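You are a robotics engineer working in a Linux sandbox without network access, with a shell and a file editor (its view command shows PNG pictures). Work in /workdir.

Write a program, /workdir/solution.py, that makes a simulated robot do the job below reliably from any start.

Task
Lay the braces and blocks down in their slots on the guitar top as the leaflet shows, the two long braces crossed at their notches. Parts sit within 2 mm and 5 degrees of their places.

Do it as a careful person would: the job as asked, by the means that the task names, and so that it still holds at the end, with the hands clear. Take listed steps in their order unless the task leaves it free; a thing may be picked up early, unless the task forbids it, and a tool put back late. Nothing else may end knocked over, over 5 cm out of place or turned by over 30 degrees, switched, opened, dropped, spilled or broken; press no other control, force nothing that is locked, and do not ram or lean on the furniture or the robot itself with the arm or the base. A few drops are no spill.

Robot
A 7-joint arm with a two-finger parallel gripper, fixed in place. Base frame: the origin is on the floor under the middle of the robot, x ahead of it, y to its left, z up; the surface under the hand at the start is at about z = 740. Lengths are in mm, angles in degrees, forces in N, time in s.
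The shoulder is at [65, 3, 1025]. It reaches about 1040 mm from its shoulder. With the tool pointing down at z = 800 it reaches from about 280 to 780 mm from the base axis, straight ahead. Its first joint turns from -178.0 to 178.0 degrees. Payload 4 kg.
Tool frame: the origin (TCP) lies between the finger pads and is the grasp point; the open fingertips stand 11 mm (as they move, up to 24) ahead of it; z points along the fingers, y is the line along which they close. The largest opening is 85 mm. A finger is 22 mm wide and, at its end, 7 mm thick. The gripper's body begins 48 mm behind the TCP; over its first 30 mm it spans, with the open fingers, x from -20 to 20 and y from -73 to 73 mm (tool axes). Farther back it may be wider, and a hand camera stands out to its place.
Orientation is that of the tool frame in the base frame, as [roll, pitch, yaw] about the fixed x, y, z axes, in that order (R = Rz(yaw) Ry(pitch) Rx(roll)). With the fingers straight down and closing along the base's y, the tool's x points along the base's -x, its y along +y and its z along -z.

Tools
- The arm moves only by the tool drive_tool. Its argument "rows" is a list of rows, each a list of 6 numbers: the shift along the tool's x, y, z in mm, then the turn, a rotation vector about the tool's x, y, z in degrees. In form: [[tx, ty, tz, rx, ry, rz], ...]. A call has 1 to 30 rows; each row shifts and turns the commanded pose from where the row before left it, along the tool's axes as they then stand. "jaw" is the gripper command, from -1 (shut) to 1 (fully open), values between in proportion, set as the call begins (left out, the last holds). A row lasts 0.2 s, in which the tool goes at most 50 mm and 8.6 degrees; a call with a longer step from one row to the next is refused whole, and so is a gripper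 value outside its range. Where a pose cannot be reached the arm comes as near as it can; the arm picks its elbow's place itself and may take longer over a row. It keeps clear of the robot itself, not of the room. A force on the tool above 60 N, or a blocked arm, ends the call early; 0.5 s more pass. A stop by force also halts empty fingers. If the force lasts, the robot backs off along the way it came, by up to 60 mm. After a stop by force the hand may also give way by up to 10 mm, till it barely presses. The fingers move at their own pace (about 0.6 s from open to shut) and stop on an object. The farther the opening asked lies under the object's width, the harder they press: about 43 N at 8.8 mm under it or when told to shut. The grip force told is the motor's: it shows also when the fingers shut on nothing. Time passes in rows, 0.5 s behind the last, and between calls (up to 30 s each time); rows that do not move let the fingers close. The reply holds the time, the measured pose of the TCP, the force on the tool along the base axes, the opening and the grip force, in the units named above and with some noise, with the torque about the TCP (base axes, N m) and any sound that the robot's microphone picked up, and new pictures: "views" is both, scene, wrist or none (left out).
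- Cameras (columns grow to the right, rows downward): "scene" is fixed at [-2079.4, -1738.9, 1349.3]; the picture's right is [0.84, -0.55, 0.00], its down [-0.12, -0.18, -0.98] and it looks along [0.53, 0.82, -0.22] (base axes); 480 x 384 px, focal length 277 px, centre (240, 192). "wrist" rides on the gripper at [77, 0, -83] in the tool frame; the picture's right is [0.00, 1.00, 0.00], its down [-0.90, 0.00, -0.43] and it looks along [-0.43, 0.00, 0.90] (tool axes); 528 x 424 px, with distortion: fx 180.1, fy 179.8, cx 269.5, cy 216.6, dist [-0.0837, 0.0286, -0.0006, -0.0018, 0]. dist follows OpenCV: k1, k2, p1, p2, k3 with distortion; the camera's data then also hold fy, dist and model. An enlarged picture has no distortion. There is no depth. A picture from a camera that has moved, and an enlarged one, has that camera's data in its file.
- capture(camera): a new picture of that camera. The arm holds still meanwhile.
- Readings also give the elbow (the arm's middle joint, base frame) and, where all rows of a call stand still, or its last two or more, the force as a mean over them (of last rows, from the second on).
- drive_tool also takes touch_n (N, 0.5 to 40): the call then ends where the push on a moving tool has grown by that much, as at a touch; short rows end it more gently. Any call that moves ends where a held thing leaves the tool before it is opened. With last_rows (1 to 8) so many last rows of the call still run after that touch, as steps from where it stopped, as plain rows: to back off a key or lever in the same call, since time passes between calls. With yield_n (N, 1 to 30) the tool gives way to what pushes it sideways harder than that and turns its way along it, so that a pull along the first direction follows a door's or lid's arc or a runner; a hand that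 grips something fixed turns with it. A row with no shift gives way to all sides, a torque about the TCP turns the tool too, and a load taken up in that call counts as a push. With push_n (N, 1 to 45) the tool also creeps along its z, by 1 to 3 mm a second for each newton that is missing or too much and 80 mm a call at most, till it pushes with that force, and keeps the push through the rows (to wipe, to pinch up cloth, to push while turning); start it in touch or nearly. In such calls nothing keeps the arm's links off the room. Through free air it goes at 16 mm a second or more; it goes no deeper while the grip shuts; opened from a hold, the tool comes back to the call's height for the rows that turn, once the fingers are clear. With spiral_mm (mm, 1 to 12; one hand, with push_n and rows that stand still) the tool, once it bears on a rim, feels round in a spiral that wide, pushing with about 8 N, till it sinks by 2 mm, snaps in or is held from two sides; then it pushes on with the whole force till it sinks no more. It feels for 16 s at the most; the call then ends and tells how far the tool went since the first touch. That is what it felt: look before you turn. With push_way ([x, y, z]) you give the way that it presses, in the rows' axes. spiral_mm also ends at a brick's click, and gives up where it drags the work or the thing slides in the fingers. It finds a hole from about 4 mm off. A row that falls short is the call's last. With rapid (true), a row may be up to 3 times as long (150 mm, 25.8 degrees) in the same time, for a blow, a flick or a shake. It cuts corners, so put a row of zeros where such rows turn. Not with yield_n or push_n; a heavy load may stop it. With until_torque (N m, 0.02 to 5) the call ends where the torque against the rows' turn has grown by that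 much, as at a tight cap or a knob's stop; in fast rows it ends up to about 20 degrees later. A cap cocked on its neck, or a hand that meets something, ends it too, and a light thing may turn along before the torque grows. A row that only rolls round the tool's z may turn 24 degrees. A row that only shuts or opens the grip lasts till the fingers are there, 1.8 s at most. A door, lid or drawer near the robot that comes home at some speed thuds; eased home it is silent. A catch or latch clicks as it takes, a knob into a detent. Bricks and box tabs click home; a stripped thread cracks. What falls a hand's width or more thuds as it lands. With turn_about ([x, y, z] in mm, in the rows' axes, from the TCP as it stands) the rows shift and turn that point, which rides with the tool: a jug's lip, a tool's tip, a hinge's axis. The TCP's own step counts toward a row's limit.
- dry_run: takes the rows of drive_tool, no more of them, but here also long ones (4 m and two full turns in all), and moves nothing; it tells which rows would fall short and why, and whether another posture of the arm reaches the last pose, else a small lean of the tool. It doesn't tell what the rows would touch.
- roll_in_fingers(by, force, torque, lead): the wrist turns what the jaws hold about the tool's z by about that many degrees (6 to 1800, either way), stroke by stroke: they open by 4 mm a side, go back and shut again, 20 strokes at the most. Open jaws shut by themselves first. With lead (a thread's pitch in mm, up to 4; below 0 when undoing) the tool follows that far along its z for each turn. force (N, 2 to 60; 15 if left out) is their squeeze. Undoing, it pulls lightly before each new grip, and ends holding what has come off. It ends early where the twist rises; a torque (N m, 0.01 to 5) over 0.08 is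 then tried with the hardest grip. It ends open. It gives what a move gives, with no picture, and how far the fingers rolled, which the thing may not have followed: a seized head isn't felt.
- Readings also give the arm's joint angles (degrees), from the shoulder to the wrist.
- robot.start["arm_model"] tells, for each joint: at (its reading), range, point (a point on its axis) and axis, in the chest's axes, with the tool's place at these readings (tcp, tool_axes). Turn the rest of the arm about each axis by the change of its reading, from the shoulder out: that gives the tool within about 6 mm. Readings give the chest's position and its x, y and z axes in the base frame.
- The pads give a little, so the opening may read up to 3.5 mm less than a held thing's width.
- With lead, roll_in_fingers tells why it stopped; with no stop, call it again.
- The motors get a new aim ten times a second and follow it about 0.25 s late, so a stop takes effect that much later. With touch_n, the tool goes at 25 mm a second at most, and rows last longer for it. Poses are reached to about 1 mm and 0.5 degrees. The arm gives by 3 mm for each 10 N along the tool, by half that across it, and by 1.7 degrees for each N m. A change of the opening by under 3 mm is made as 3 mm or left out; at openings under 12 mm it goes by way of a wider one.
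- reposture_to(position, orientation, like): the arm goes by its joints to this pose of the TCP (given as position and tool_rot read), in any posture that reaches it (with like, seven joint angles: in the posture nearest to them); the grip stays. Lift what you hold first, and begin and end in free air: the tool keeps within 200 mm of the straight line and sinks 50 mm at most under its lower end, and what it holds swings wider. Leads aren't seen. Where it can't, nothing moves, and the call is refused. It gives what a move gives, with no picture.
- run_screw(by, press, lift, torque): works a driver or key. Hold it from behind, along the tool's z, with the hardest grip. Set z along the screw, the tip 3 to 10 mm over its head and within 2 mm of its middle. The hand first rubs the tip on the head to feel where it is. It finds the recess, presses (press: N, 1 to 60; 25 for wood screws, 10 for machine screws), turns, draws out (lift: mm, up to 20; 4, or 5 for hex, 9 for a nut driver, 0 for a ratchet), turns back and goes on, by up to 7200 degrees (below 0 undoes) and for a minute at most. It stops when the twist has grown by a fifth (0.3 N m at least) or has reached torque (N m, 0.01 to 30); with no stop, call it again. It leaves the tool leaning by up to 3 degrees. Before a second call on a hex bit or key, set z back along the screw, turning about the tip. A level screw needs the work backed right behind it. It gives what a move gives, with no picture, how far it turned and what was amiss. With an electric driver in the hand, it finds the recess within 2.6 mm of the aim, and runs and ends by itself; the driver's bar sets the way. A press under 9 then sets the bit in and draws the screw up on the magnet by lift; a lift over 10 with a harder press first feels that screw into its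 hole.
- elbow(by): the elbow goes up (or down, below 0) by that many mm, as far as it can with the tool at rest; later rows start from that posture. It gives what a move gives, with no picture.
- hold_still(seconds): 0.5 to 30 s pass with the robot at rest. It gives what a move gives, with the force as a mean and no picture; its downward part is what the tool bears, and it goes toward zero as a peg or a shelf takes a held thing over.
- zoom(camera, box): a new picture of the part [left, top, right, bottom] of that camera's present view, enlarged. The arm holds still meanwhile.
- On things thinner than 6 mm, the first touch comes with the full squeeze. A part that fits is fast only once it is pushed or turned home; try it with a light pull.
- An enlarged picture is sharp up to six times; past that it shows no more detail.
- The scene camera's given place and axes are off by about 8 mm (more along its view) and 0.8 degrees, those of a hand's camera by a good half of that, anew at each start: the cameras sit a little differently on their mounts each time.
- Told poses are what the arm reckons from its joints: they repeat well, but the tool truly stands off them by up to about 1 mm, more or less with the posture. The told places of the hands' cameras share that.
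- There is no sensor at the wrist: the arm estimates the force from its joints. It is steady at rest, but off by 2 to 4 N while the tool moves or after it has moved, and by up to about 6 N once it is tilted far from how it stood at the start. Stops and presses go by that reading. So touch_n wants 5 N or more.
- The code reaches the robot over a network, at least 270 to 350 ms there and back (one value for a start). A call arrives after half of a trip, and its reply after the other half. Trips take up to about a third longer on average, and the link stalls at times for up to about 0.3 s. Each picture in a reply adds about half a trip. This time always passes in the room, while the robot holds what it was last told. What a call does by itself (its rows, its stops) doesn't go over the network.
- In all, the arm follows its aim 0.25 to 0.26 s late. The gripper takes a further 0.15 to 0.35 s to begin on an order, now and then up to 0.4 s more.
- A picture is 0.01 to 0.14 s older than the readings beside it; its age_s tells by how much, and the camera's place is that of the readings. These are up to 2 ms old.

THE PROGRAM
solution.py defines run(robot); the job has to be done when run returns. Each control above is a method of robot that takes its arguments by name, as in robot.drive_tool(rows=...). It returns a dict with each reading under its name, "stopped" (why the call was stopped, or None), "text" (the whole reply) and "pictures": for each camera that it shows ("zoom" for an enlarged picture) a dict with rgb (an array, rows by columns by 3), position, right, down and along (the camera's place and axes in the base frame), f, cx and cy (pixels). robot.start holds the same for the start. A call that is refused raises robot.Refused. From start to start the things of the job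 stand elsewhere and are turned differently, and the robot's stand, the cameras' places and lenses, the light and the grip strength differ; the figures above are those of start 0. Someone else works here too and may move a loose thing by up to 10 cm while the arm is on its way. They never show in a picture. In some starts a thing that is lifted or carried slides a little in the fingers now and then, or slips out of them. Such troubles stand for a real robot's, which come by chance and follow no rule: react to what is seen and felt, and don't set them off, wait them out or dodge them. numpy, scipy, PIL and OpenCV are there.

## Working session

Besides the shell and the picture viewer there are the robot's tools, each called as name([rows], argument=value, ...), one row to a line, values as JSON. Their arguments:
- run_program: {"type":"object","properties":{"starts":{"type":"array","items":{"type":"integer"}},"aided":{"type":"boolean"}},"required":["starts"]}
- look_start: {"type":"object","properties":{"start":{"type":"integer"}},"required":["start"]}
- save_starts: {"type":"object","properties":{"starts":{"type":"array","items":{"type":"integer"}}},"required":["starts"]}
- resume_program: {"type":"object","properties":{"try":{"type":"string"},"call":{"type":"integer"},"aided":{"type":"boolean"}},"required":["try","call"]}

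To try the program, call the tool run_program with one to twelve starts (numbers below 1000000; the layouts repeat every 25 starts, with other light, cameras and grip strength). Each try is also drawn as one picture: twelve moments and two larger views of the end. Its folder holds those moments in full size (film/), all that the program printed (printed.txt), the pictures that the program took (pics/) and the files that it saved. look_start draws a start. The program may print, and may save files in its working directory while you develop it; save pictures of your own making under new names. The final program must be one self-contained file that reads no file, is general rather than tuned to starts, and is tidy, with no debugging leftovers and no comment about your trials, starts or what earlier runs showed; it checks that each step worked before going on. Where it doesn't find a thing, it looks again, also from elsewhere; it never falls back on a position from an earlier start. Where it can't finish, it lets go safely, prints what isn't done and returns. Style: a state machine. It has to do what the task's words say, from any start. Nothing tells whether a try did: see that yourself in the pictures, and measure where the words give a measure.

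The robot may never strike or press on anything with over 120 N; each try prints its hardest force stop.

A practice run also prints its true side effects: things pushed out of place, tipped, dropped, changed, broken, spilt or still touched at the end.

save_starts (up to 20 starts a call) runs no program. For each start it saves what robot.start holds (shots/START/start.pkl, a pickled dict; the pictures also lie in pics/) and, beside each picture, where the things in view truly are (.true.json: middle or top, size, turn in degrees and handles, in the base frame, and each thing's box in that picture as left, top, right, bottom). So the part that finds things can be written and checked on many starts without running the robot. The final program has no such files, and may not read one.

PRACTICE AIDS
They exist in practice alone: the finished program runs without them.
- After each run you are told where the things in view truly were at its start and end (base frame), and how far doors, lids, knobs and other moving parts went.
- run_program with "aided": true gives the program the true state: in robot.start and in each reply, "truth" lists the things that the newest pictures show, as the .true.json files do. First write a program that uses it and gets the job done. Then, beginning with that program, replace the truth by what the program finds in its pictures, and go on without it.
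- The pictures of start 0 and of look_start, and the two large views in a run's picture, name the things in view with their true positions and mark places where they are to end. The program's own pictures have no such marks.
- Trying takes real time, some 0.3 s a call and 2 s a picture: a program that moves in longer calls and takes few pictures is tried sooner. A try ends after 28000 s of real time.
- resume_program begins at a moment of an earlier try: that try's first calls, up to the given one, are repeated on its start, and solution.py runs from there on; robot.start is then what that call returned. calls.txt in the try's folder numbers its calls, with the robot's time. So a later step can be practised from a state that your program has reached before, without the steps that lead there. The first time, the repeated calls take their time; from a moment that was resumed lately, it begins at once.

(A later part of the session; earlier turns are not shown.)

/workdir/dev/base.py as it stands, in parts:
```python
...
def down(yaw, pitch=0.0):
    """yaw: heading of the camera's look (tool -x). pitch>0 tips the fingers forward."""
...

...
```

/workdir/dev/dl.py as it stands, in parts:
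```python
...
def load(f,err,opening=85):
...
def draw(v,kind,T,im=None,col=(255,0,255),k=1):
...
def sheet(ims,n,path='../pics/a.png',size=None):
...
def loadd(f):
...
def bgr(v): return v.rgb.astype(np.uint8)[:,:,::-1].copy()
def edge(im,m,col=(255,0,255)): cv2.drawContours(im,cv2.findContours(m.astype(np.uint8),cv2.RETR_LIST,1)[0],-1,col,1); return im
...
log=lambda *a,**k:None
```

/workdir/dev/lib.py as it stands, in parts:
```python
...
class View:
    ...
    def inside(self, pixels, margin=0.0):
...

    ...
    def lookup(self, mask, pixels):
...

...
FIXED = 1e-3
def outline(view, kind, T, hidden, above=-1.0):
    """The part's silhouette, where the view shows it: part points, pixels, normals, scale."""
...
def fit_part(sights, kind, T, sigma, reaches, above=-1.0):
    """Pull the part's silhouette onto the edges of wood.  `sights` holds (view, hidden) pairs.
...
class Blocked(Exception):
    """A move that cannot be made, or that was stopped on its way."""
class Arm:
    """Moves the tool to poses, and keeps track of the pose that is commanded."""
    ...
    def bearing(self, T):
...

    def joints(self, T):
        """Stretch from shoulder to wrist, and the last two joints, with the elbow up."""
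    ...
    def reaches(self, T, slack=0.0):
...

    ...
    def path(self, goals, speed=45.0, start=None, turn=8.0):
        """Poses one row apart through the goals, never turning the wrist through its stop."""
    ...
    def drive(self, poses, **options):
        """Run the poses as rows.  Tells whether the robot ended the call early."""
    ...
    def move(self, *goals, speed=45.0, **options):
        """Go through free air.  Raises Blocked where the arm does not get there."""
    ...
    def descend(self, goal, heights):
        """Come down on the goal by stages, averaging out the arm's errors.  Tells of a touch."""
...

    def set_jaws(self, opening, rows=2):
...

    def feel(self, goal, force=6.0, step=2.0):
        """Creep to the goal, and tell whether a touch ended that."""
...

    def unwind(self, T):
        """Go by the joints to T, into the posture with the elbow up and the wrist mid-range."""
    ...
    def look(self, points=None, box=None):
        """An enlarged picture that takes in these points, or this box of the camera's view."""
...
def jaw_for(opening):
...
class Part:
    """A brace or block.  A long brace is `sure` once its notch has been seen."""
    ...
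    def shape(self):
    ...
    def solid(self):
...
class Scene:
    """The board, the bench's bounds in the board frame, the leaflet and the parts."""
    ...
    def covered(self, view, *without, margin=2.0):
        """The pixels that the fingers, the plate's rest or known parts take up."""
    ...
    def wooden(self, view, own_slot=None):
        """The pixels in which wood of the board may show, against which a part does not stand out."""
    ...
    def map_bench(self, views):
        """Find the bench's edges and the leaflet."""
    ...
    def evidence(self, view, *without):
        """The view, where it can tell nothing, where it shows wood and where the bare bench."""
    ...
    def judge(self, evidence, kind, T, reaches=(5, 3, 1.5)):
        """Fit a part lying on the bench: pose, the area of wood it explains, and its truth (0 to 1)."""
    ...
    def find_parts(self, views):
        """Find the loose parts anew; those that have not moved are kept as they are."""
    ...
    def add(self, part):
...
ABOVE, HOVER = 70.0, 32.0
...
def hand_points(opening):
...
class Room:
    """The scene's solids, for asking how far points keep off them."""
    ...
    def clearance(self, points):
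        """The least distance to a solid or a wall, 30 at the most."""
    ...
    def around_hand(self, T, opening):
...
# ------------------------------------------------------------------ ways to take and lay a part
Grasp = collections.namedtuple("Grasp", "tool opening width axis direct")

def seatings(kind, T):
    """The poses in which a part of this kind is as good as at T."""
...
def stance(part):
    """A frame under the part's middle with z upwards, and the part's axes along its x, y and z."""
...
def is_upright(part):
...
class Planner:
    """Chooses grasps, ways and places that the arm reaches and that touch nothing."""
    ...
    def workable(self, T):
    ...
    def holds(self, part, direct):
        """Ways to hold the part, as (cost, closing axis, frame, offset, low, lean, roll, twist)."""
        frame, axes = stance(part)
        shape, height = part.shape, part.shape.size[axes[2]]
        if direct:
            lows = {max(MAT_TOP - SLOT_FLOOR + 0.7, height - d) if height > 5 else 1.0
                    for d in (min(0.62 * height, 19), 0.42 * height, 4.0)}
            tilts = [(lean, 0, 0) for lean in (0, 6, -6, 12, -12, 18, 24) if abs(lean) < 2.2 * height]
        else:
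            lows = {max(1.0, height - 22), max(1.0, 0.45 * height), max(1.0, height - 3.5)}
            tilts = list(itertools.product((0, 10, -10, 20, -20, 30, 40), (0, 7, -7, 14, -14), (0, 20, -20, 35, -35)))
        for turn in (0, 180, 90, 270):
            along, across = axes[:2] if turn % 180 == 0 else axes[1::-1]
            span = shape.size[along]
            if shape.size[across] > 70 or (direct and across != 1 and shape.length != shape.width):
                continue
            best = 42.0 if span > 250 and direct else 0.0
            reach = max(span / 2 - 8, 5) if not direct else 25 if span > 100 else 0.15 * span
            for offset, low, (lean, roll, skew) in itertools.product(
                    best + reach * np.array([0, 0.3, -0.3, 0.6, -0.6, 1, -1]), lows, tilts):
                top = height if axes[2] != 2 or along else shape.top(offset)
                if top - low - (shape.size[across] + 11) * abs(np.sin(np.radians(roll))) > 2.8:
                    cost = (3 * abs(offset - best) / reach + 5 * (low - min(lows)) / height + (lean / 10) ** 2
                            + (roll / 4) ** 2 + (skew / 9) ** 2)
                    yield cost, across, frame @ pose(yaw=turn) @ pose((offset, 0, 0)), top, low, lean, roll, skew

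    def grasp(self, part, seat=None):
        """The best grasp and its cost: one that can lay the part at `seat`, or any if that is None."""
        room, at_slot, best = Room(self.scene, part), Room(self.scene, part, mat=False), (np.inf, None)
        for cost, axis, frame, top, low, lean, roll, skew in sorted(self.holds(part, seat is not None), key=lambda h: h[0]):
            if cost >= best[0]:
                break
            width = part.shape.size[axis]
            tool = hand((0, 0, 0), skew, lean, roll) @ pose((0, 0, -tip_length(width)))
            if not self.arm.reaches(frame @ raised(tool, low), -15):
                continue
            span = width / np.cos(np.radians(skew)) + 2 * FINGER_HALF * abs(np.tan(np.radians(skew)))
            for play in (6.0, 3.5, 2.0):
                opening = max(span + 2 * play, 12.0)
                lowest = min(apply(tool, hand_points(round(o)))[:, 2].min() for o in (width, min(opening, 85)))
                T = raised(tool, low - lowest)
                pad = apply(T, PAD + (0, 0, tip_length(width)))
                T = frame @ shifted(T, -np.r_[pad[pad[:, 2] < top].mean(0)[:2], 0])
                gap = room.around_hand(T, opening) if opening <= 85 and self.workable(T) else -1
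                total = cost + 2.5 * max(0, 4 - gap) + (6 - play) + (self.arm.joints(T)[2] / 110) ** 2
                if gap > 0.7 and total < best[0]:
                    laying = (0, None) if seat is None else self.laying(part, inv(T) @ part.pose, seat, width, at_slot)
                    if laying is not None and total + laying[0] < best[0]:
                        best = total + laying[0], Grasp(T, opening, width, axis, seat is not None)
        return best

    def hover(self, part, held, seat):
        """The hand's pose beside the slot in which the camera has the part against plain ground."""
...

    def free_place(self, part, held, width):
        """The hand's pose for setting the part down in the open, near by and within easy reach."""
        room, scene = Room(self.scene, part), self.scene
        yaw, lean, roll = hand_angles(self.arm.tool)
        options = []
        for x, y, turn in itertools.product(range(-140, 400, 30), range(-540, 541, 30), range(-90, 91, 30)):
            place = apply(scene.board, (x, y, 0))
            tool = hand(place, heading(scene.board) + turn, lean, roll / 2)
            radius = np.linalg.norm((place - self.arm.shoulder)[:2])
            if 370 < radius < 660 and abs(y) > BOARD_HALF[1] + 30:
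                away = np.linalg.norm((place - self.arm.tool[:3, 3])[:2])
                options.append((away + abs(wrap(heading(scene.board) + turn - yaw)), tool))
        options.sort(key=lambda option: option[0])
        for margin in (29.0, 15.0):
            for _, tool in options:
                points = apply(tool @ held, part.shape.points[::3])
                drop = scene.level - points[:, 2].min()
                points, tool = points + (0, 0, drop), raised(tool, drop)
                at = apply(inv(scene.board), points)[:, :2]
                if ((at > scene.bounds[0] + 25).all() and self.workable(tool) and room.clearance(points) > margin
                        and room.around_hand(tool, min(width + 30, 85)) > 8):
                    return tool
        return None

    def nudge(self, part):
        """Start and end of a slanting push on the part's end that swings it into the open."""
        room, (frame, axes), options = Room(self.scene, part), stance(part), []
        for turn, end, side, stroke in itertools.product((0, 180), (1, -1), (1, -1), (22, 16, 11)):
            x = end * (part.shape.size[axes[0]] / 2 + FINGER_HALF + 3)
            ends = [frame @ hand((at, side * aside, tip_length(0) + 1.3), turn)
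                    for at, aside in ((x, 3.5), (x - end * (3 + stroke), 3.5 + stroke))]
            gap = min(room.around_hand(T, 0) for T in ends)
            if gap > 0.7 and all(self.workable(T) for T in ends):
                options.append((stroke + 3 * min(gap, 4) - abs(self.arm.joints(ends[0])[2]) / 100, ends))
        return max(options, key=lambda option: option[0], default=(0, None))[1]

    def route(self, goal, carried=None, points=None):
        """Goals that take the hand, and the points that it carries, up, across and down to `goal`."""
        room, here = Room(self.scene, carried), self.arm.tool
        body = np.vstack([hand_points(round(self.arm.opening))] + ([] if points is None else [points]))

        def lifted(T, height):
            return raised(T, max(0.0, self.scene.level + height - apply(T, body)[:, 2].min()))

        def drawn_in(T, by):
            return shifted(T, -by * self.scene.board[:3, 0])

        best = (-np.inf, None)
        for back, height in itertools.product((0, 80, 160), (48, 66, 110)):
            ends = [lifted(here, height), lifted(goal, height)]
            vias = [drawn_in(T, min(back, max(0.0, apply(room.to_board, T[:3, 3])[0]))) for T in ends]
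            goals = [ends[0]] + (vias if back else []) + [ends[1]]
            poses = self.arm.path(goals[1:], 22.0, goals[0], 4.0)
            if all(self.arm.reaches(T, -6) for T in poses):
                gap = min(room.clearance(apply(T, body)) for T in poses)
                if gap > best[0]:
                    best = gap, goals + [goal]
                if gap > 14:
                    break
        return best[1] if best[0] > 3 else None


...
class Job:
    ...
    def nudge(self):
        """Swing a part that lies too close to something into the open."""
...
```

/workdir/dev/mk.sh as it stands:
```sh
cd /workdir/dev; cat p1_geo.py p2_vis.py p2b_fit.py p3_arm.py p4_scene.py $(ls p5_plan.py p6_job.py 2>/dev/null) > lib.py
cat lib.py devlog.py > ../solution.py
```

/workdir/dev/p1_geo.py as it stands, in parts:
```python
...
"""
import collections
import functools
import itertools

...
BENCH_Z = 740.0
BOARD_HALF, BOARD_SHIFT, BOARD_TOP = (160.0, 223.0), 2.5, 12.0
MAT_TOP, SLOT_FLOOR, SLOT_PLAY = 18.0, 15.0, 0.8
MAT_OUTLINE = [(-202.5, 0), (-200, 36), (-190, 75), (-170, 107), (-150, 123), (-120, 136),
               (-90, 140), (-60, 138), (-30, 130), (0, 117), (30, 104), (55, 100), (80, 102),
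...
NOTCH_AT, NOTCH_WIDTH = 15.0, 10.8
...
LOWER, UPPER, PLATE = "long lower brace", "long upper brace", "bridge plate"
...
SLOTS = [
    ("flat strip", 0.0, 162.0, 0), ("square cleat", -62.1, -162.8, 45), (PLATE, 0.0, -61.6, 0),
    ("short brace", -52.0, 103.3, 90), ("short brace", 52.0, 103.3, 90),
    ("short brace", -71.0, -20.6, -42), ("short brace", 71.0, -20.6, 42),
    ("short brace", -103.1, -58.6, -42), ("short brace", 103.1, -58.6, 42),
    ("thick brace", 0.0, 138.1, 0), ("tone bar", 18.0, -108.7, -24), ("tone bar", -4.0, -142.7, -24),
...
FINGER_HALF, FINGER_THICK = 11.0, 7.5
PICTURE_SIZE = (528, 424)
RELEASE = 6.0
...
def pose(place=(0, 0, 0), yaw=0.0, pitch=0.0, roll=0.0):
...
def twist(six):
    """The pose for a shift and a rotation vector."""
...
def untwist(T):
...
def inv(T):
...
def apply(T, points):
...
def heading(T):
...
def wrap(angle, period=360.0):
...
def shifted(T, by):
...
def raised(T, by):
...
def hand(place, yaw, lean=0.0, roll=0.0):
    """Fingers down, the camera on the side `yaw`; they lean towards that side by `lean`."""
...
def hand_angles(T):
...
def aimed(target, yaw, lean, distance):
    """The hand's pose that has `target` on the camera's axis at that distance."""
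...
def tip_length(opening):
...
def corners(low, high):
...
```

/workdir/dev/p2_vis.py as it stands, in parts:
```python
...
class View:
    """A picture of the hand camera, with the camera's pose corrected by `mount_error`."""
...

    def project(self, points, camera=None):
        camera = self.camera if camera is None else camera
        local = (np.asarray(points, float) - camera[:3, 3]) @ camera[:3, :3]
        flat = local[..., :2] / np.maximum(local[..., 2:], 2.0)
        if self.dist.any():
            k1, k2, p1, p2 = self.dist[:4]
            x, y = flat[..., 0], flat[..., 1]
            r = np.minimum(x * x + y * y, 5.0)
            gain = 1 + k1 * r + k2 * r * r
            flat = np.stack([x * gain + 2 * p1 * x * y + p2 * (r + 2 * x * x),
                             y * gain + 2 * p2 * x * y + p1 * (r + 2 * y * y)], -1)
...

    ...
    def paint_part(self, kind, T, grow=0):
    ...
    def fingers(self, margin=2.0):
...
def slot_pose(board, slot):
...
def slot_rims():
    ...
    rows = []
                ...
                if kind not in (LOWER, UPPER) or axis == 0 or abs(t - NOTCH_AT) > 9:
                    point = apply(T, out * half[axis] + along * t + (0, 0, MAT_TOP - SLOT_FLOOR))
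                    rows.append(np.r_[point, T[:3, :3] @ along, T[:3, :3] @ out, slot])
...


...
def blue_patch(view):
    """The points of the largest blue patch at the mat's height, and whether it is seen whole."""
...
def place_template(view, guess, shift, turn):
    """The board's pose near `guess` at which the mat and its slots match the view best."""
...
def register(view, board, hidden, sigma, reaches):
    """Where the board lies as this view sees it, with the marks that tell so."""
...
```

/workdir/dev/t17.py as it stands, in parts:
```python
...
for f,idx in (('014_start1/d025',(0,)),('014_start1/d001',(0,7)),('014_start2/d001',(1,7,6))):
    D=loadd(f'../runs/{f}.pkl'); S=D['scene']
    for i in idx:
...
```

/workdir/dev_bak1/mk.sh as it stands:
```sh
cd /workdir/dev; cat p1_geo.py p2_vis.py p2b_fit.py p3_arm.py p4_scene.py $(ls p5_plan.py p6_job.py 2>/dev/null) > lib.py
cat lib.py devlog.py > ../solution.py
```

```bash
cd /workdir/dev; python3 - <<'E'
s=open('p5_plan.py').read()
s=s.replace('''"tool opening width axis direct")''','''"tool opening width axis lean roll direct")''')
s=s.replace("Grasp(T, opening, width, axis, seat is not None)","Grasp(T, opening, width, axis, lean, roll, seat is not None)")
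s=s.replace("lows = {max(MAT_TOP - SLOT_FLOOR + 0.7, height - d) if height > 5 else 1.0","lows = {max(SLOT_DEPTH + 0.7, height - d) if height > 5 else 1.7")
s=s.replace('''    def free_place(self, part, held, width):''','''    def on_rim(self, part, held, seat, width):
        """Where the part is to rest on the mat first: a little aside, or turned about its notch."""
        level = raised(seat, SLOT_DEPTH)
        if part.kind == UPPER:
            return level @ pose((NOTCH_AT, 0, 0), -3) @ pose((-NOTCH_AT, 0, 0))
        room = Room(self.scene, part, mat=False)

        def worth(T):
            gaps = room.around_hand(T @ inv(held), width), room.clearance(apply(raised(T, -0.2), part.shape.points))
            return min(*gaps, 2.5) - np.linalg.norm(T[:2, 3] - self.scene.board[:2, 3]) / 20

        return max((level @ pose((0, aside, 0)) for aside in (2.6, -2.6)), key=worth)

    def free_place(self, part, held, grasp, avoid):''')
s=s.replace('''        yaw, lean, roll = hand_angles(self.arm.tool)
        options = []''','''        yaw, options = hand_angles(self.arm.tool)[0], []''')
s=s.replace("tool = hand(place, heading(scene.board) + turn, lean, roll / 2)","tool = hand(place, heading(scene.board) + turn, grasp.lean, grasp.roll / 2)")
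s=s.replace("if 370 < radius < 660 and abs(y) > BOARD_HALF[1] + 30:","if (370 < radius < 660 and abs(y) > BOARD_HALF[1] + 30\n                    and all(np.linalg.norm((place - other)[:2]) > 70 for other in avoid)):")
s=s.replace("room.around_hand(tool, min(width + 30, 85))","room.around_hand(tool, min(grasp.width + 30, 85))")
a=s.index("    def nudge(self"); b=s.index("    def route(self")
s=s[:a]+'''    def nudge(self, part):
        """Start and end of a slanting push on the part's end that swings it into the open."""
        room, (frame, axes), options = Room(self.scene, part), stance(part), []
        length, width = part.shape.size[axes[:2]]
        for turn, end, side, stroke in itertools.product((0, 180), (1, -1), (1, -1), (22, 16, 11, 7)):
            x, y = length / 2 + FINGER_HALF + 3, width / 2 + FINGER_THICK - 5
            ends = [frame @ hand((end * along, side * aside, tip_length(0) + 1.3), turn)
                    for along, aside in ((x, y), (x - 3 - stroke, y + stroke))]
            gaps = [room.around_hand(T, 0) for T in ends]
            if gaps[0] > 2 and gaps[1] > 0.5 and all(self.workable(T) for T in ends):
                options.append((stroke + 3 * min(gaps[0], 5) - abs(self.arm.joints(ends[0])[2]) / 100, ends))
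        return max(options, key=lambda option: option[0], default=(0, None))[1]

'''+s[b:]
open('p5_plan.py','w').write(s)
s=open('p1_geo.py').read()
s=s.replace("MAT_TOP, SLOT_FLOOR, SLOT_PLAY = 18.0, 15.0, 0.8\n","MAT_TOP, SLOT_DEPTH, SLOT_PLAY = 18.0, 3.0, 0.8\nSLOT_FLOOR = MAT_TOP - SLOT_DEPTH\n")
open('p1_geo.py','w').write(s)
s=open('p2_vis.py').read()
s=s.replace("MAT_TOP - SLOT_FLOOR","SLOT_DEPTH")
open('p2_vis.py','w').write(s)
E
cat > p6_job.py <<'E'


# ------------------------------------------------------------------ the job
# Stations over the board: x, y, the camera's side, lean and distance.
OVER_BOARD = [(-20, 0, 0, 22, 300), (0, 0, 100, 15, 260), (0, 90, 50, 0, 190),
              (0, -90, -50, 0, 190), (0, 0, -100, 15, 260)]
# Stations over the bench: x, y and lean.
OVER_BENCH = [(-70, -200, 3), (-70, -440, 3), (90, -440, 25), (90, -200, 25),
              (90, 200, 25), (90, 410, 25), (-70, 410, 3), (-70, 200, 3)]


class GiveUp(Exception):
    """The job cannot be finished."""


def squared(held, shape, axis):
    """The pose in the tool frame once the pads have squared the part up along this axis."""
    normal, middle = held[:3, axis] * np.sign(held[1, axis]), apply(held, (0, 0, shape.height / 2))
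    pivot = middle - np.outer(held[:3, 0], held[:3, 0]) @ middle * (axis != 0)
    turn = np.cross(normal, (0, 1, 0))
    turn *= np.degrees(np.arccos(np.clip(normal[1], -1, 1))) / (np.linalg.norm(turn) + 1e-12)
    return pose(pivot * (1, 0, 1)) @ twist(np.r_[0, 0, 0, turn]) @ pose(-pivot) @ held


def search_pattern(shape, step):
    """Small shifts and turns of a part, in the order in which they are worth trying."""
    moves = itertools.product((0, 1, -1, 2, -2, 3, -3), (0, 1, -1), (0, 1, -1) if shape.length > 100 else (0,))
    return [pose((1.15 * step * x, step * y, 0), np.degrees(1.8 * step * turn / shape.length))
            for x, y, turn in sorted(moves, key=lambda m: 0.7 * abs(m[0]) ** 1.5 + abs(m[1]) + 1.3 * abs(m[2]))]


class Job:
    """A state machine: each state is a method that returns the next state."""

    def __init__(self, robot):
        self.robot, self.arm = robot, Arm(robot)
        self.scene = self.planner = None
        self.slot = self.part = self.grasp = self.held = self.seat = self.rim = None
        self.sightings, self.bad_places, self.tries = 0, [], collections.Counter()

    def run(self):
        state = self.find_template
        while state is not None:
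            try:
                log('state', state.__name__)
                state = state()
            except (Blocked, self.robot.Refused) as trouble:
                log('TROUBLE', trouble)
                state = self.recover
            except GiveUp as reason:
                self.give_up(reason)
                state = None

    def count(self, what, limit):
        self.tries[what] += 1
        if self.tries[what] > limit:
            raise GiveUp(what)
        return self.tries[what]

    # -------------------------------------------------------------- helpers
    def travel(self, goal, opening=None):
        points = None if self.held is None else apply(self.held, self.part.shape.points[::3])
        goals = self.planner.route(goal, None if self.held is None else self.part, points)
        if goals is None:
            raise Blocked("no free way")
        self.arm.move(*goals, **({} if opening is None else {"jaw": jaw_for(opening)}))
        log('   at', np.round(self.arm.reply["joint angles"]).astype(int).tolist())

    def retreat(self, side=None):
        """Draw the hand up and in, clear of everything, and unwind the arm."""
        arm = self.arm
        arm.command, bearing = arm.tool, arm.bearing(arm.tool)
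        lifts = [raised(arm.tool, by) for by in (8, 30, 60) if arm.tool[2, 3] < arm.shoulder[2]] or [arm.tool]
        way = arm.shoulder + apply(pose(yaw=bearing), (370, 0, 60)) - lifts[-1][:3, 3]
        steps = int(np.linalg.norm(way) / 35) + 1
        arm.drive(lifts + [shifted(lifts[-1], way * (i + 1) / steps) for i in range(steps)])
        side = bearing if side is None else side
        arm.unwind(hand(arm.shoulder + apply(pose(yaw=side), (400, 0, 45)), side, 15))

    def within_reach(self, T):
        """T, shifted to or from the shoulder as far as the arm needs."""
        outward = np.r_[(T[:3, 3] - self.arm.shoulder)[:2], 0]
        outward /= np.linalg.norm(outward)
        options = (shifted(T, outward * by) for by in sorted(range(-300, 301, 10), key=abs))
        return next((option for option in options if self.arm.reaches(option, 4)), T)

    def look_at(self, *solids, margin=12.0):
        """An enlarged picture of these solids."""
        points = np.vstack(solids)
        return self.arm.look(np.vstack([points + step for step in corners((-margin, -margin, 0), (margin, margin, 1))]))

    def seat_of(self, slot):
        """The pose that the part is to have; the upper brace goes by the lower one's notch."""
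        seat = slot_pose(self.scene.board, slot)
        if SLOTS[slot][0] == UPPER:
            miss = apply(self.scene.laid[slot - 1].pose, (NOTCH_AT, 0, 0)) - apply(seat, (NOTCH_AT, 0, 0))
            seat = shifted(seat, np.r_[np.clip(miss[:2], -0.7, 0.7), 0])
        return seat

    def drift(self, view):
        """How the board is displaced in this view, which is what the arm is off by here."""
        board, marks = register(view, self.scene.board, self.scene.covered(view),
                                (1.5, 1.5, FIXED, FIXED, FIXED, 0.15), (2.5, 1.5, 1))
        log('   reg', untwist(inv(self.scene.board) @ board).round(2), len(marks[0]), round(marks[3], 2))
        return board @ inv(self.scene.board) if len(marks[0]) > 15 else np.eye(4)

    def sight(self, tool, opening):
        """Look at the loose part from over this pose.  Gives its displacement, None if it is gone."""
        scene, part = self.scene, self.part
        self.travel(raised(tool, ABOVE), opening)
        view = self.look_at(part.solid(), margin=20)
        T, _, truth = scene.judge([scene.evidence(view, part)], part.kind, part.pose)
        log('   look', untwist(inv(part.pose) @ T).round(2)[[0, 1, 5]], round(truth, 2), dump=dict(views=[view], scene=scene, kind=part.kind, pose=part.pose))
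        if truth < 0.75 or np.linalg.norm(T[:3, 3] - part.pose[:3, 3]) > 6:
            scene.loose.remove(part)
            return None
        change, part.pose = T @ inv(part.pose), T
        return change

    def measure_held(self, view, reaches):
        """Find the part's place in the fingers."""
        part, scene = self.part, self.scene
        hidden = scene.covered(view, part, margin=1) | scene.wooden(view)
        part.pose, share = fit_part([(view, hidden)], part.kind, self.arm.tool @ self.held,
                                    (3, 0.7, FIXED, FIXED, FIXED, 0.5), reaches)
        log('   inhand', untwist(inv(self.arm.tool @ self.held) @ part.pose).round(2)[[0, 1, 5]], round(share, 2), self.arm.opening, dump=dict(views=[view], held=self.held, kind=part.kind, scene=scene))
        self.held = inv(self.arm.tool) @ part.pose

    def touch_down(self, T, clear):
        """Take the held part to `clear` over the pose T and feel it down.  Gives its height over T."""
        arm, goal = self.arm, T @ inv(self.held)
        lift = raised(arm.tool, max(0.0, goal[2, 3] + clear - arm.tool[2, 3]))
        if arm.drive(arm.path([lift, raised(goal, clear)], 20)):
            raise Blocked(arm.reply["stopped"])
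        return self.press(goal)

    def press(self, goal):
        arm = self.arm
        if not arm.feel(raised(goal, -10), 9, 2) or arm.opening < self.grasp.width - 4:
            raise Blocked("the part met nothing")
        log('   touch', untwist(inv(goal) @ arm.tool).round(2), arm.reply["force"])
        return arm.tool[2, 3] - goal[2, 3]

    def let_go(self, opening):
        arm = self.arm
        arm.set_jaws(min(opening, 85), 3)
        self.held = None
        arm.move(raised(arm.tool, 8), raised(arm.tool, ABOVE))

    def seen_in_slot(self, slot, views):
        """Whether the views show the laid part in its slot; its pose is brought up to date."""
        scene, part = self.scene, self.scene.laid[slot]
        seat = max(seatings(part.kind, slot_pose(scene.board, slot)), key=lambda T: T[:3, 0] @ part.pose[:3, 0])
        sights = [(view, scene.covered(view, part, margin=1) | scene.wooden(view, slot)) for view in views]
        T, share = fit_part(sights, part.kind, seat, (2, 2, FIXED, FIXED, FIXED, 2), (2.5, 1.5, 1), SLOT_DEPTH + 0.5)
        shown = wrong = 0
        for view, hidden in sights:
            mask = cv2.erode(view.paint_part(part.kind, T).astype(np.uint8), np.ones((3, 3), np.uint8)) > 0
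            mask &= ~hidden & (part.shape.dark | ~scene.wooden(view))
            shown += mask.sum()
            wrong += (mask & ((view.blueness > 0.02) | (part.shape.dark & ~view.dark))).sum()
        miss = untwist(inv(seat) @ T)
        log('   check', miss.round(2)[[0, 1, 5]], round(share, 2), 'wrong', wrong, shown, 'slot', slot)
        good = share > 0.35 and wrong <= 0.4 * shown + 10 and (np.abs(miss[[0, 1, 5]]) < (2.8, 2.2, 4)).all()
        part.pose = T if good else seat
        return good

    def board_views(self, stations):
        """Pictures of the template, each set right by the slots' rims."""
        views = []
        for station in stations:
            if station is not None:
                self.travel(self.within_reach(station), 85)
                views.append(self.arm.look(box=[100, 70, 430, 335]))
            else:
                views.append(self.look_at(self.part.solid(), margin=25))
            views[-1].displace(inv(self.drift(views[-1])))
        return views

    # -------------------------------------------------------------- states: getting to know the bench
    def find_template(self):
        arm = self.arm
        attempt = self.count("the template was not found", 8)
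        patch = blue_patch(View(self.robot.start["pictures"]["wrist"], arm.opening, np.zeros(6)))
        x, y = (1, 0) if patch is None else patch.mean(0) - arm.shoulder[:2]
        side = np.degrees(np.arctan2(y, x)) + (0, 0, 45, -45, 90, -90, 20, -20)[attempt - 1]
        self.retreat(side)
        view = arm.look(box=[0, 0, *PICTURE_SIZE])
        patch = blue_patch(view)
        if patch is None:
            return self.find_template
        guess = pose((*cv2.minAreaRect(patch)[0], BENCH_Z), side)
        self.seat = place_template(view, guess, 60, np.arange(-180, 180, 4.0))
        return self.calibrate

    def calibrate(self):
        arm, board, views, boards = self.arm, self.seat, [], []
        for station in board_stations(board):
            arm.move(station, jaw=1)
            views.append(arm.look(box=[100, 70, 430, 335]))
            boards.append(place_template(views[-1], board, 24, np.arange(-4, 4.1, 1.0)))
        found = calibrate(views, boards, BENCH_Z)
        if found is None:
            return self.find_template
        over_mat = hand(apply(found[0], (60, 45, MAT_TOP + tip_length(0))), heading(board))
        arm.move(raised(over_mat, 60), raised(over_mat, 15), jaw=-1)
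        touched = arm.feel(raised(over_mat, -10), 9) and arm.feel(raised(over_mat, -10), 9)
        level = arm.tool[2, 3] - tip_length(0) - MAT_TOP
        arm.move(raised(over_mat, 120))
        found = calibrate(views, boards, level) if touched and abs(level - BENCH_Z) < 5 else None
        if found is None:
            return self.find_template
        log('level', level, found[1].round(2))
        self.scene, arm.mount_error = Scene(found[0]), found[1]
        self.planner = Planner(arm, self.scene)
        return self.survey

    def survey(self):
        arm, scene, views = self.arm, self.scene, []
        again = self.count("parts were not found where they had been seen", 20) - 1
        sway = np.array([np.sin(2.4 * again), np.sin(1.3 * again)]) * (30, 25)
        for x, y, lean in OVER_BENCH:
            target = apply(scene.board, (x + sway[0], y + sway[1], 0))
            station = self.within_reach(aimed(target, heading(scene.board), lean, 330))
            if scene.bounds is None or views:
                arm.move(station, jaw=1)
            else:
                self.travel(station)
                arm.set_jaws(85, 3)
            views.append(arm.look(box=[45, 0, 485, 353]))
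        if scene.leaflet is None:
            scene.map_bench(views)
        scene.find_parts(views)
        log('found', len(scene.loose), [p.kind[:6] + ('' if is_upright(p) else '!') for p in scene.loose], dump=dict(views=views, scene=scene))
        return self.choose

    # -------------------------------------------------------------- states: taking a part
    def choose(self):
        scene = self.scene
        self.slot = next((slot for slot in range(len(SLOTS)) if slot not in scene.laid), None)
        if self.slot is None:
            return self.review
        kind = SLOTS[self.slot][0]
        parts = [p for p in scene.loose if p.kind == kind or (kind in (LOWER, UPPER) and not p.sure)]
        if not parts:
            self.count(f"the {kind} was not found", 3)
            scene.tumbled.add(LOWER if kind == UPPER else kind)
            return self.survey
        self.count(f"the {kind} would not go into slot {self.slot + 1}", 8)
        if kind in (LOWER, UPPER) and not any(p.sure for p in parts):
            self.part = min(parts, key=lambda p: p.kind != kind)
            return self.read_notch
        parts = [p for p in parts if p.sure]
        for seat in (self.seat_of(self.slot), None):
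            options = [(*self.planner.grasp(p, seat), p) for p in parts if is_upright(p)]
            cost, self.grasp, self.part = min(options, key=lambda option: option[0], default=(0, None, None))
            if self.grasp is not None:
                log('SLOT', self.slot, kind, 'cost', round(cost, 1), [float(v) for v in self.grasp[1:]], np.round(hand_angles(inv(self.part.pose) @ self.grasp.tool)))
                return self.approach
        if self.part is None:
            raise GiveUp(f"the {kind} lies on its side")
        return self.make_room

    def read_notch(self):
        """Tell the long braces and their ends apart, by a slanting look at the middle."""
        part, scene = self.part, self.scene
        first = 1 if apply(inv(part.pose), scene.board[:3, 3])[1] < 0 else -1
        for side in (first, -first):
            yaw = heading(scene.board) + wrap(heading(part.pose) - heading(scene.board), 180)
            self.travel(self.within_reach(aimed(apply(part.pose, (0, 85 * side, 0)), yaw, 15, 190)), 85)
            view = self.look_at(apply(part.pose, corners((-45, -5, 0), (45, 5, 16))))
            _, unknown, _, bare = scene.evidence(view, part)
            T, _ = fit_part([(view, unknown)], LOWER, part.pose, (FIXED, 4, FIXED, FIXED, FIXED, 2), (4, 2))
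            options = [(kind, T @ pose(yaw=turn)) for kind in (LOWER, UPPER) for turn in (0, 180)]
            masks = [view.paint_part(*option) for option in options]
            notches = [np.any(masks, 0) & ~mask for mask in masks]
            open_share = [(notch & bare).sum() / max(notch.sum(), 1) for notch in notches]
            log('   notch', np.round(open_share, 2), dump=dict(views=[view], scene=scene, pose=T))
            second, best = np.argsort(open_share)[-2:]
            if open_share[best] > open_share[second] + 0.25:
                (part.kind, part.pose), part.sure = options[best], True
                return self.choose
        return self.survey

    def approach(self):
        """Look at the part from over it, and come down round it."""
        arm = self.arm
        change = self.sight(self.grasp.tool, self.grasp.opening)
        if change is None:
            return self.survey
        tool = change @ self.grasp.tool
        arm.move(raised(tool, ABOVE - 12))
        if arm.descend(tool, (7, 4, 0)):
            arm.feel(tool, 7, 3)
        log('   down', untwist(inv(tool) @ arm.tool).round(2), arm.reply["stopped"])
        if arm.tool[2, 3] > tool[2, 3] + 1.5:
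            arm.move(raised(arm.tool, ABOVE))
            return self.survey
        return self.grip

    def grip(self):
        arm, part, grasp = self.arm, self.part, self.grasp
        arm.set_jaws(0, 3)
        log('   grip', arm.opening, arm.reply["gripper_force"], arm.reply["force"])
        if not -3.5 < arm.opening - grasp.width < (2 if grasp.direct else grasp.opening - grasp.width - 3):
            self.let_go(grasp.opening)
            return self.survey
        self.held, self.sightings = squared(inv(arm.tool) @ part.pose, part.shape, grasp.axis), 0
        if not grasp.direct:
            return self.set_down
        self.measure_held(self.look_at(part.solid()), (2, 1.5, 1))
        return self.carry

    # -------------------------------------------------------------- states: laying it
    def carry(self):
        """Bring the part beside its slot, and see both in one picture."""
        arm, part = self.arm, self.part
        laying = self.planner.laying(part, self.held, self.seat_of(self.slot), self.grasp.width)
        self.sightings += 1
        if laying is None or self.sightings > 3:
            return self.set_down
        seat = laying[1]
        self.travel(self.planner.hover(part, self.held, seat))
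        part.pose = arm.tool @ self.held
        view = self.look_at(part.solid(), apply(seat, part.shape.corners))
        self.measure_held(view, (5, 3, 1.5, 1))
        self.seat = self.drift(view) @ seat
        return self.rest_on_rim

    def rest_on_rim(self):
        """Rest the part on the mat by its slot, which levels it and tells how low it hangs."""
        arm, part = self.arm, self.part
        rest = self.planner.on_rim(part, self.held, self.seat, self.grasp.width)
        arm.move(raised(rest, HOVER - 6) @ inv(self.held))
        clear = part.shape.height + 1.5 if part.kind == UPPER else 7
        for shift in search_pattern(part.shape, 1.0)[:12 if part.kind == UPPER else 1]:
            height = self.touch_down(rest @ shift, clear)
            if height > 1.2:
                height = self.press(rest @ shift @ inv(self.held))
            if part.kind != UPPER or height < 2.6:
                self.held = inv(arm.tool) @ raised(arm.tool @ self.held, -height)
                self.seat = self.seat @ pose(shift[:3, 3])
                return self.lower if abs(height) < 1.2 or part.kind == UPPER else self.lift_off
        return self.lift_off

    def lower(self):
        """Feel for the slot: the part is in it once it sinks below the rim."""
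        part = self.part
        fingertips = apply(inv(self.held), hand_points(round(self.grasp.width)))[:, 2].min()
        enough = max(min(SLOT_DEPTH, fingertips - 0.2) - 0.75, 0.7)
        pattern = search_pattern(part.shape, 0.8 if part.kind == UPPER else 1.0)
        for shift in pattern[:7 if self.sightings == 1 else 15]:
            if self.touch_down(self.seat @ shift, SLOT_DEPTH + 1.5) < SLOT_DEPTH - enough:
                return self.release
        return self.lift_off

    def lift_off(self):
        """Lift the part straight off the template, to measure it again."""
        self.arm.move(raised(self.arm.tool, HOVER))
        return self.carry

    def release(self):
        self.part.pose = self.arm.tool @ self.held
        self.let_go(self.grasp.width + RELEASE)
        self.scene.loose.remove(self.part)
        self.scene.laid[self.slot] = self.part
        return self.check

    def check(self):
        """See that the part lies in its slot; in doubt, look from other sides."""
        scene, part = self.scene, self.part
        views = self.board_views([None])
        log('   seen', dump=dict(views=views, kind=part.kind, scene=scene, slot=self.slot))
        if self.seen_in_slot(self.slot, views):
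            return self.choose
        views = self.board_views(aimed(part.middle, heading(scene.board) + yaw, 10, 190) for yaw in (-70, 70))
        log('   seen', dump=dict(views=views, kind=part.kind, scene=scene, slot=self.slot))
        if self.seen_in_slot(self.slot, views):
            return self.choose
        del scene.laid[self.slot]
        return self.survey

    def review(self):
        """Look over the whole template with the hand clear of it."""
        views = self.board_views(board_stations(self.scene.board)[::-1])
        log('   seen', dump=dict(views=views, scene=self.scene))
        doubtful = [slot for slot in range(len(SLOTS)) if not self.seen_in_slot(slot, views)]
        doubtful = [slot for slot in doubtful if not self.tries["reviewed", slot]]
        if doubtful:
            self.slot, self.part = doubtful[0], self.scene.laid[doubtful[0]]
            self.tries["reviewed", self.slot] += 1
            return self.check
        print("All braces and blocks lie in their slots.")
        return None

    # -------------------------------------------------------------- states: getting a part within reach
    def set_down(self):
        """Put the part down in the open, to take it anew."""
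        arm, part = self.arm, self.part
        place = self.planner.free_place(part, self.held, self.grasp, self.bad_places)
        if place is None:
            raise GiveUp(f"there is no room to set the {part.kind} down")
        self.travel(raised(place, 25))
        if self.press(place) > 5.5 and self.press(place) > 5.5:
            self.count("the bench is not clear", 4)
            self.bad_places.append(place[:3, 3])
            return self.set_down
        frame, _ = stance(Part(part.kind, arm.tool @ self.held))
        part.pose = pose((*frame[:2, 3], self.scene.level), heading(frame))
        arm.move(raised(arm.tool, 1.2))
        self.let_go(arm.opening + 20)
        return self.choose

    def make_room(self):
        """Nudge a part that cannot be gripped into the open, or else take its neighbour away."""
        arm, part = self.arm, self.part
        ends = self.planner.nudge(part)
        if ends is None or self.tries["nudged", self.slot] >= 3:
            def gap(other):
                return np.linalg.norm(apply(other.pose, other.shape.points[::4])[:, None]
                                      - apply(part.pose, part.shape.points[::4]), axis=2).min()

            for other in sorted((p for p in self.scene.loose if p is not part and gap(p) < 40), key=gap):
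                self.part, self.grasp = other, self.planner.grasp(other)[1]
                if self.grasp is not None:
                    return self.approach
            raise GiveUp(f"the {part.kind} cannot be reached")
        self.tries["nudged", self.slot] += 1
        change = self.sight(ends[0], 60)
        if change is not None:
            start, end = (change @ T for T in ends)
            arm.move(raised(start, 45), jaw=-1)
            arm.set_jaws(0, 3)
            for _ in range(2):
                arm.feel(raised(start, -10), 9, 3)
            height = arm.tool[2, 3] - start[2, 3]
            log('   nudge', untwist(inv(start) @ arm.tool).round(2))
            if height < 1.0:
                arm.drive([raised(start, height + 1.5)])
                arm.feel(raised(end, height + 1.5), 12, 3)
                log('   nudged', untwist(inv(end) @ arm.tool).round(2), arm.reply["stopped"])
            arm.move(raised(arm.tool, ABOVE))
            self.scene.loose.remove(part)
        return self.survey

    # -------------------------------------------------------------- states: trouble
    def recover(self):
        """Get clear after a move that went wrong, and see whether the part is still held."""
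        arm = self.arm
        self.count("the arm was blocked again and again", 12)
        log('   opening', arm.opening, arm.tool[:3, 3].round())
        if self.scene is None:
            return self.find_template
        if self.held is not None and arm.opening < self.grasp.width - 3.5:
            self.scene.tumbled.add(LOWER if self.part.kind == UPPER else self.part.kind)
            self.scene.loose.remove(self.part)
            self.held = None
        self.retreat()
        return self.survey if self.held is None else self.set_down

    def give_up(self, reason):
        """Put down what is held, draw the hand clear and tell what is left to do."""
        arm = self.arm
        for step in (self.set_down, self.lower_and_open):
            with contextlib.suppress(Blocked, GiveUp, self.robot.Refused):
                if self.held is not None:
                    step()
        with contextlib.suppress(Blocked, self.robot.Refused):
            self.retreat()
        laid = {} if self.scene is None else self.scene.laid
        print(f"Not finished: {reason}. Not laid:",
              ", ".join(kind for slot, (kind, *_) in enumerate(SLOTS) if slot not in laid))

    def lower_and_open(self):
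        arm = self.arm
        arm.command = arm.tool
        arm.feel(raised(arm.tool, self.scene.level - arm.tool[2, 3]), 9, 5)
        self.let_go(arm.opening + 20)


def board_stations(board):
    return [aimed(apply(board, (x, y, MAT_TOP)), heading(board) + yaw, lean, distance)
            for x, y, yaw, lean, distance in OVER_BOARD]


def run(robot):
    Job(robot).run()
E
python3 - <<'E'
s=open('/workdir/dev/p2_vis.py').read()
s=s.replace('''    def project(self, points, camera=None):''','''    def displace(self, by):
        self.tool, self.camera = by @ self.tool, by @ self.camera
        self.eye = self.camera[:3, 3]

    def project(self, points, camera=None):''')
open('/workdir/dev/p2_vis.py','w').write(s)
s=open('/workdir/dev/p1_geo.py').read()
s=s.replace("import collections\n","import collections\nimport contextlib\n")
open('/workdir/dev/p1_geo.py','w').write(s)
E
sh mk.sh
cat > t24.py <<'E'
from dl import *
# large-reach in-hand fit, and slot check, on old dumps
import sys
class J(Job):
    def __init__(s): pass
out=[]
import lib
for f in sorted(glob.glob('../runs/01[34]_*/d*.pkl')):
    D=pickle.load(open(f,'rb'))
    if 'held' in D:
        D=loadd(f); v=D['views'][0]; S=D['scene']; T0=v.tool@D['held']; k=D['kind']
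        p=min(S.loose,key=lambda p:np.linalg.norm(p.pose[:3,3]-T0[:3,3]))
        hid=S.covered(v,p,margin=1)|S.wooden(v)
        r=[]
        for dx in (0,3.5,-3.5):
            T,sh=fit_part([(v,hid)],k,T0@pose((dx,0,0)),(3,0.7,FIXED,FIXED,FIXED,0.5),(5,3,1.5,1)); r.append(untwist(inv(T0)@T)[0])
        T,sh=fit_part([(v,v.fingers(1)|S.wooden(v))],k,T0,(1.5,0.7,FIXED,FIXED,FIXED,0.5),(2,1.5,1)); a=untwist(inv(T0)@T)[0]
        if max(abs(np.array(r)-a))>0.4: print(f[8:],k,round(a,2),np.round(r,2))
E
python3 t24.py
```

```text
013_start0/d032.pkl neck block -0.54 [-0.54 -0.54 -3.1 ]
014_start1/d005.pkl square cleat -0.0 [-0.   3.5 -3.5]
014_start2/d004.pkl square cleat 0.0 [ 0.    3.5  -2.65]
014_start2/d020.pkl thick brace -0.0 [-0.01  7.66 -0.01]
014_start3/d004.pkl square cleat -0.0 [ 0.17  3.66 -3.55]
014_start3/d021.pkl thick brace 0.03 [ 0.03  0.03 -1.58]
014_start5/d004.pkl square cleat -0.0 [-0.   3.5 -3.5]
014_start5/d020.pkl thick brace -0.05 [-0.05  0.55 -0.05]
014_start6/d006.pkl square cleat 0.0 [ 0.   3.5 -3.5]
014_start6/d023.pkl thick brace -0.03 [-0.03  6.26 -0.03]
```

```bash
cd /workdir/dev; cat > t25.py <<'E'
from dl import *
ims=[]
for f in ['014_start1/d005','014_start3/d004','014_start4/d005','014_start2/d020']:
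    D=loadd(f'../runs/{f}.pkl'); v=D['views'][0]; S=D['scene']; T0=v.tool@D['held']; k=D['kind']
    im=draw(v,k,T0); edge(im,v.fingers(1),(0,255,0)); edge(im,S.wooden(v),(0,255,255))
    for p in outline(v,k,T0,v.fingers(1)|S.wooden(v))[1]: cv2.circle(im,tuple(np.rint(p).astype(int)),2,(255,255,255),-1)
    ims.append(im)
sheet(ims,2,size=(500,400))
E
python3 t25.py
```

```text
(no output)
```

View /workdir/pics/a.png

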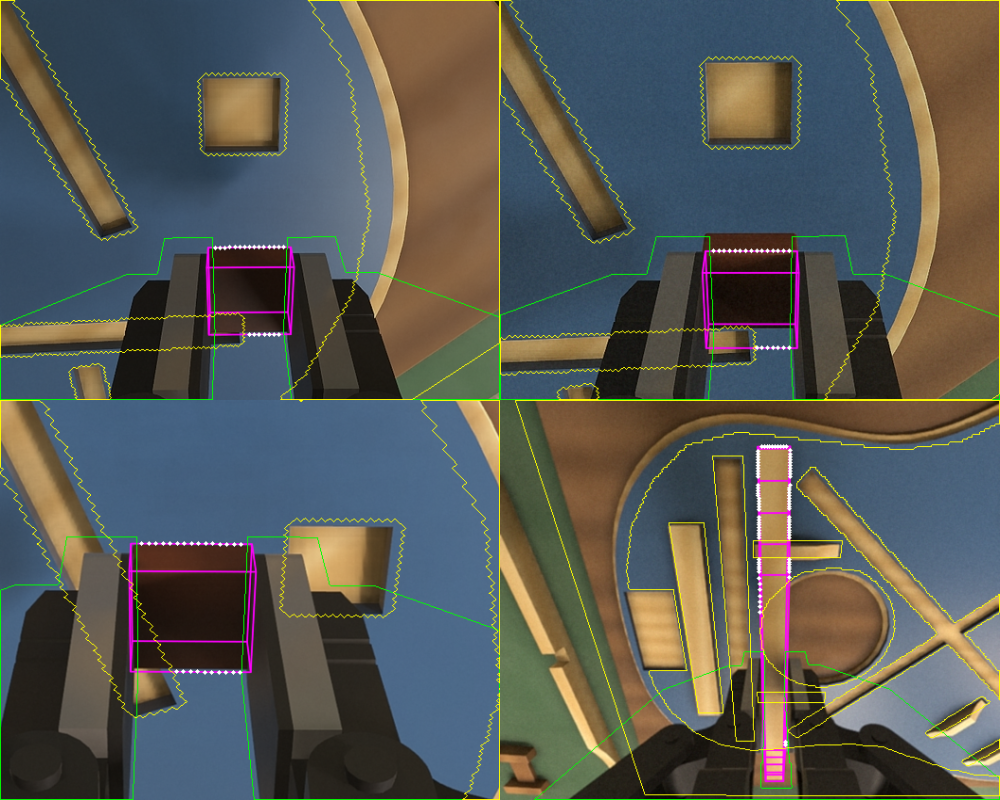

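```bash
cd /workdir/dev; python3 - <<'E'
s=open('p6_job.py').read()
s=s.replace('''        if not grasp.direct:
            return self.set_down
        self.measure_held''','''        if not grasp.direct:
            return self.set_down
        self.held = self.held @ pose(yaw=90 * (grasp.axis == 0))
        self.measure_held''')
open('p6_job.py','w').write(s)
E
sh mk.sh
cat > t26.py <<'E'
from dl import *
import lib
res=[]
lib.log=lambda *a,**k: res.append(a)
class J(Job):
    def __init__(s): pass
j=J()
for f in sorted(glob.glob('../runs/01[34]_*/d*.pkl')):
    D=pickle.load(open(f,'rb'))
    if 'seen' in D:
        D=loadd(f); v=D['views'][0]; S=j.scene=D['scene']; slot=len(S.laid)
        p=min(S.loose,key=lambda p:np.linalg.norm(p.pose[:3,3]-D['seen'][:3,3])); S.loose.remove(p); S.laid[slot]=p
        v.displace(inv(j.drift(v))); ok=j.seen_in_slot(slot,[v]); a=res[-1]
        if not ok or a[4]>0.1*a[5] or a[5]<100: print(f[8:],ok,*a[1:])
        # empty slots in view
        for s2 in range(slot+1,16):
            q=Part(SLOTS[s2][0],slot_pose(S.board,s2))
            if v.inside(v.project(q.solid()),5).all() and not v.lookup(v.fingers(),v.project(q.solid())).any():
                S.laid[s2]=q
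                if j.seen_in_slot(s2,[v]): print('   EMPTY accepted',f[8:],*res[-1][1:])
                del S.laid[s2]
E
python3 t26.py | tail -40
```

```text
014_start3/d030.pkl True [-1.43 -1.    0.17] 0.72 wrong 0 8 slot 13
014_start4/d004.pkl True [-0.59 -0.57 -0.05] 0.98 wrong 0 81 slot 0
   EMPTY accepted 014_start4/d004.pkl [ 0.39 -1.04  0.01] 0.78 wrong 0 0 slot 4
014_start4/d010.pkl False [-1.05 -0.19  0.7 ] 1.0 wrong 99 99 slot 3
014_start4/d012.pkl True [-0.22  0.26  0.19] 1.0 wrong 0 0 slot 4
014_start4/d014.pkl True [ 0.22 -0.11 -0.08] 0.97 wrong 0 2 slot 5
014_start4/d017.pkl True [ 0.2  -0.32 -0.32] 1.0 wrong 0 0 slot 6
014_start4/d019.pkl True [0.24 0.19 0.38] 0.59 wrong 0 0 slot 7
014_start4/d021.pkl True [-0.18 -0.27  0.09] 1.0 wrong 0 0 slot 8
014_start4/d023.pkl True [-0.35 -0.29 -0.11] 1.0 wrong 0 0 slot 9
014_start4/d025.pkl True [-0.6  -0.49 -0.06] 1.0 wrong 0 0 slot 10
014_start4/d028.pkl True [0.16 0.27 0.24] 1.0 wrong 0 0 slot 11
014_start4/d030.pkl True [ 0.15  0.15 -0.07] 1.0 wrong 0 0 slot 12
014_start4/d032.pkl True [ 0.15 -0.28 -0.08] 0.94 wrong 0 2 slot 13
014_start5/d003.pkl True [ 0.63  0.28 -0.03] 1.0 wrong 0 84 slot 0
   EMPTY accepted 014_start5/d003.pkl [ 0.29 -0.99  0.03] 0.8 wrong 0 0 slot 4
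014_start5/d009.pkl False [-0.73  0.4   0.08] 1.0 wrong 40 40 slot 3
014_start5/d011.pkl True [-0.1  -0.57  0.14] 1.0 wrong 0 0 slot 4
014_start5/d013.pkl True [0.58 0.25 0.01] 1.0 wrong 5 8 slot 5
014_start5/d015.pkl True [ 0.28  0.38 -0.2 ] 0.96 wrong 2 2 slot 6
014_start5/d017.pkl True [-0.43  0.52  0.3 ] 1.0 wrong 0 2 slot 7
014_start5/d019.pkl True [-0.4  -0.45 -0.11] 1.0 wrong 0 0 slot 8
014_start5/d021.pkl True [ 0.35 -0.24 -0.17] 1.0 wrong 0 0 slot 9
014_start5/d023.pkl True [-0.53  0.24  0.07] 1.0 wrong 0 0 slot 10
014_start5/d026.pkl True [ 0.59 -0.12  0.17] 1.0 wrong 0 0 slot 11
014_start5/d028.pkl True [0.09 0.37 0.1 ] 1.0 wrong 0 4 slot 12
014_start5/d030.pkl True [ 0.22 -0.3   0.11] 0.98 wrong 0 0 slot 13
014_start6/d005.pkl True [0.71 0.04 0.18] 0.98 wrong 0 58 slot 0
   EMPTY accepted 014_start6/d005.pkl [ 0.5  -0.87 -0.07] 0.82 wrong 0 0 slot 4
014_start6/d011.pkl True [-0.25  0.24 -0.24] 1.0 wrong 0 0 slot 3
014_start6/d013.pkl True [ 0.48  0.44 -0.23] 1.0 wrong 0 0 slot 4
014_start6/d015.pkl True [ 0.04  0.66 -0.26] 1.0 wrong 0 0 slot 5
014_start6/d017.pkl True [-0.56 -0.17 -0.04] 1.0 wrong 10 10 slot 6
014_start6/d019.pkl True [-0.9   0.63 -0.31] 1.0 wrong 11 11 slot 7
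014_start6/d022.pkl True [-0.37 -0.15  0.13] 1.0 wrong 0 0 slot 8
014_start6/d024.pkl True [ 0.77 -0.09 -0.01] 1.0 wrong 0 0 slot 9
014_start6/d026.pkl True [ 0.76 -0.37  0.  ] 1.0 wrong 0 0 slot 10
014_start6/d028.pkl True [-1.06  0.21 -0.23] 1.0 wrong 0 0 slot 11
014_start6/d030.pkl True [-0.1   0.42  0.08] 1.0 wrong 0 0 slot 12
014_start6/d032.pkl True [-0.63 -0.11  0.07] 1.0 wrong 0 0 slot 13
```

```bash
cd /workdir/dev; cat > t27.py <<'E'
from dl import *
ims=[]
for f in ['014_start4/d010','014_start6/d019']:
    D=loadd(f'../runs/{f}.pkl'); v=D['views'][0]; S=D['scene']; k=D['kind']
    im=bgr(v); edge(im,v.paint_part(k,D['seen'])); edge(im,S.wooden(v),(0,255,255)); edge(im,v.fingers(1),(0,255,0)); ims.append(im)
sheet(ims,2,size=(500,400))
E
python3 t27.py
```

```text
(no output)
```

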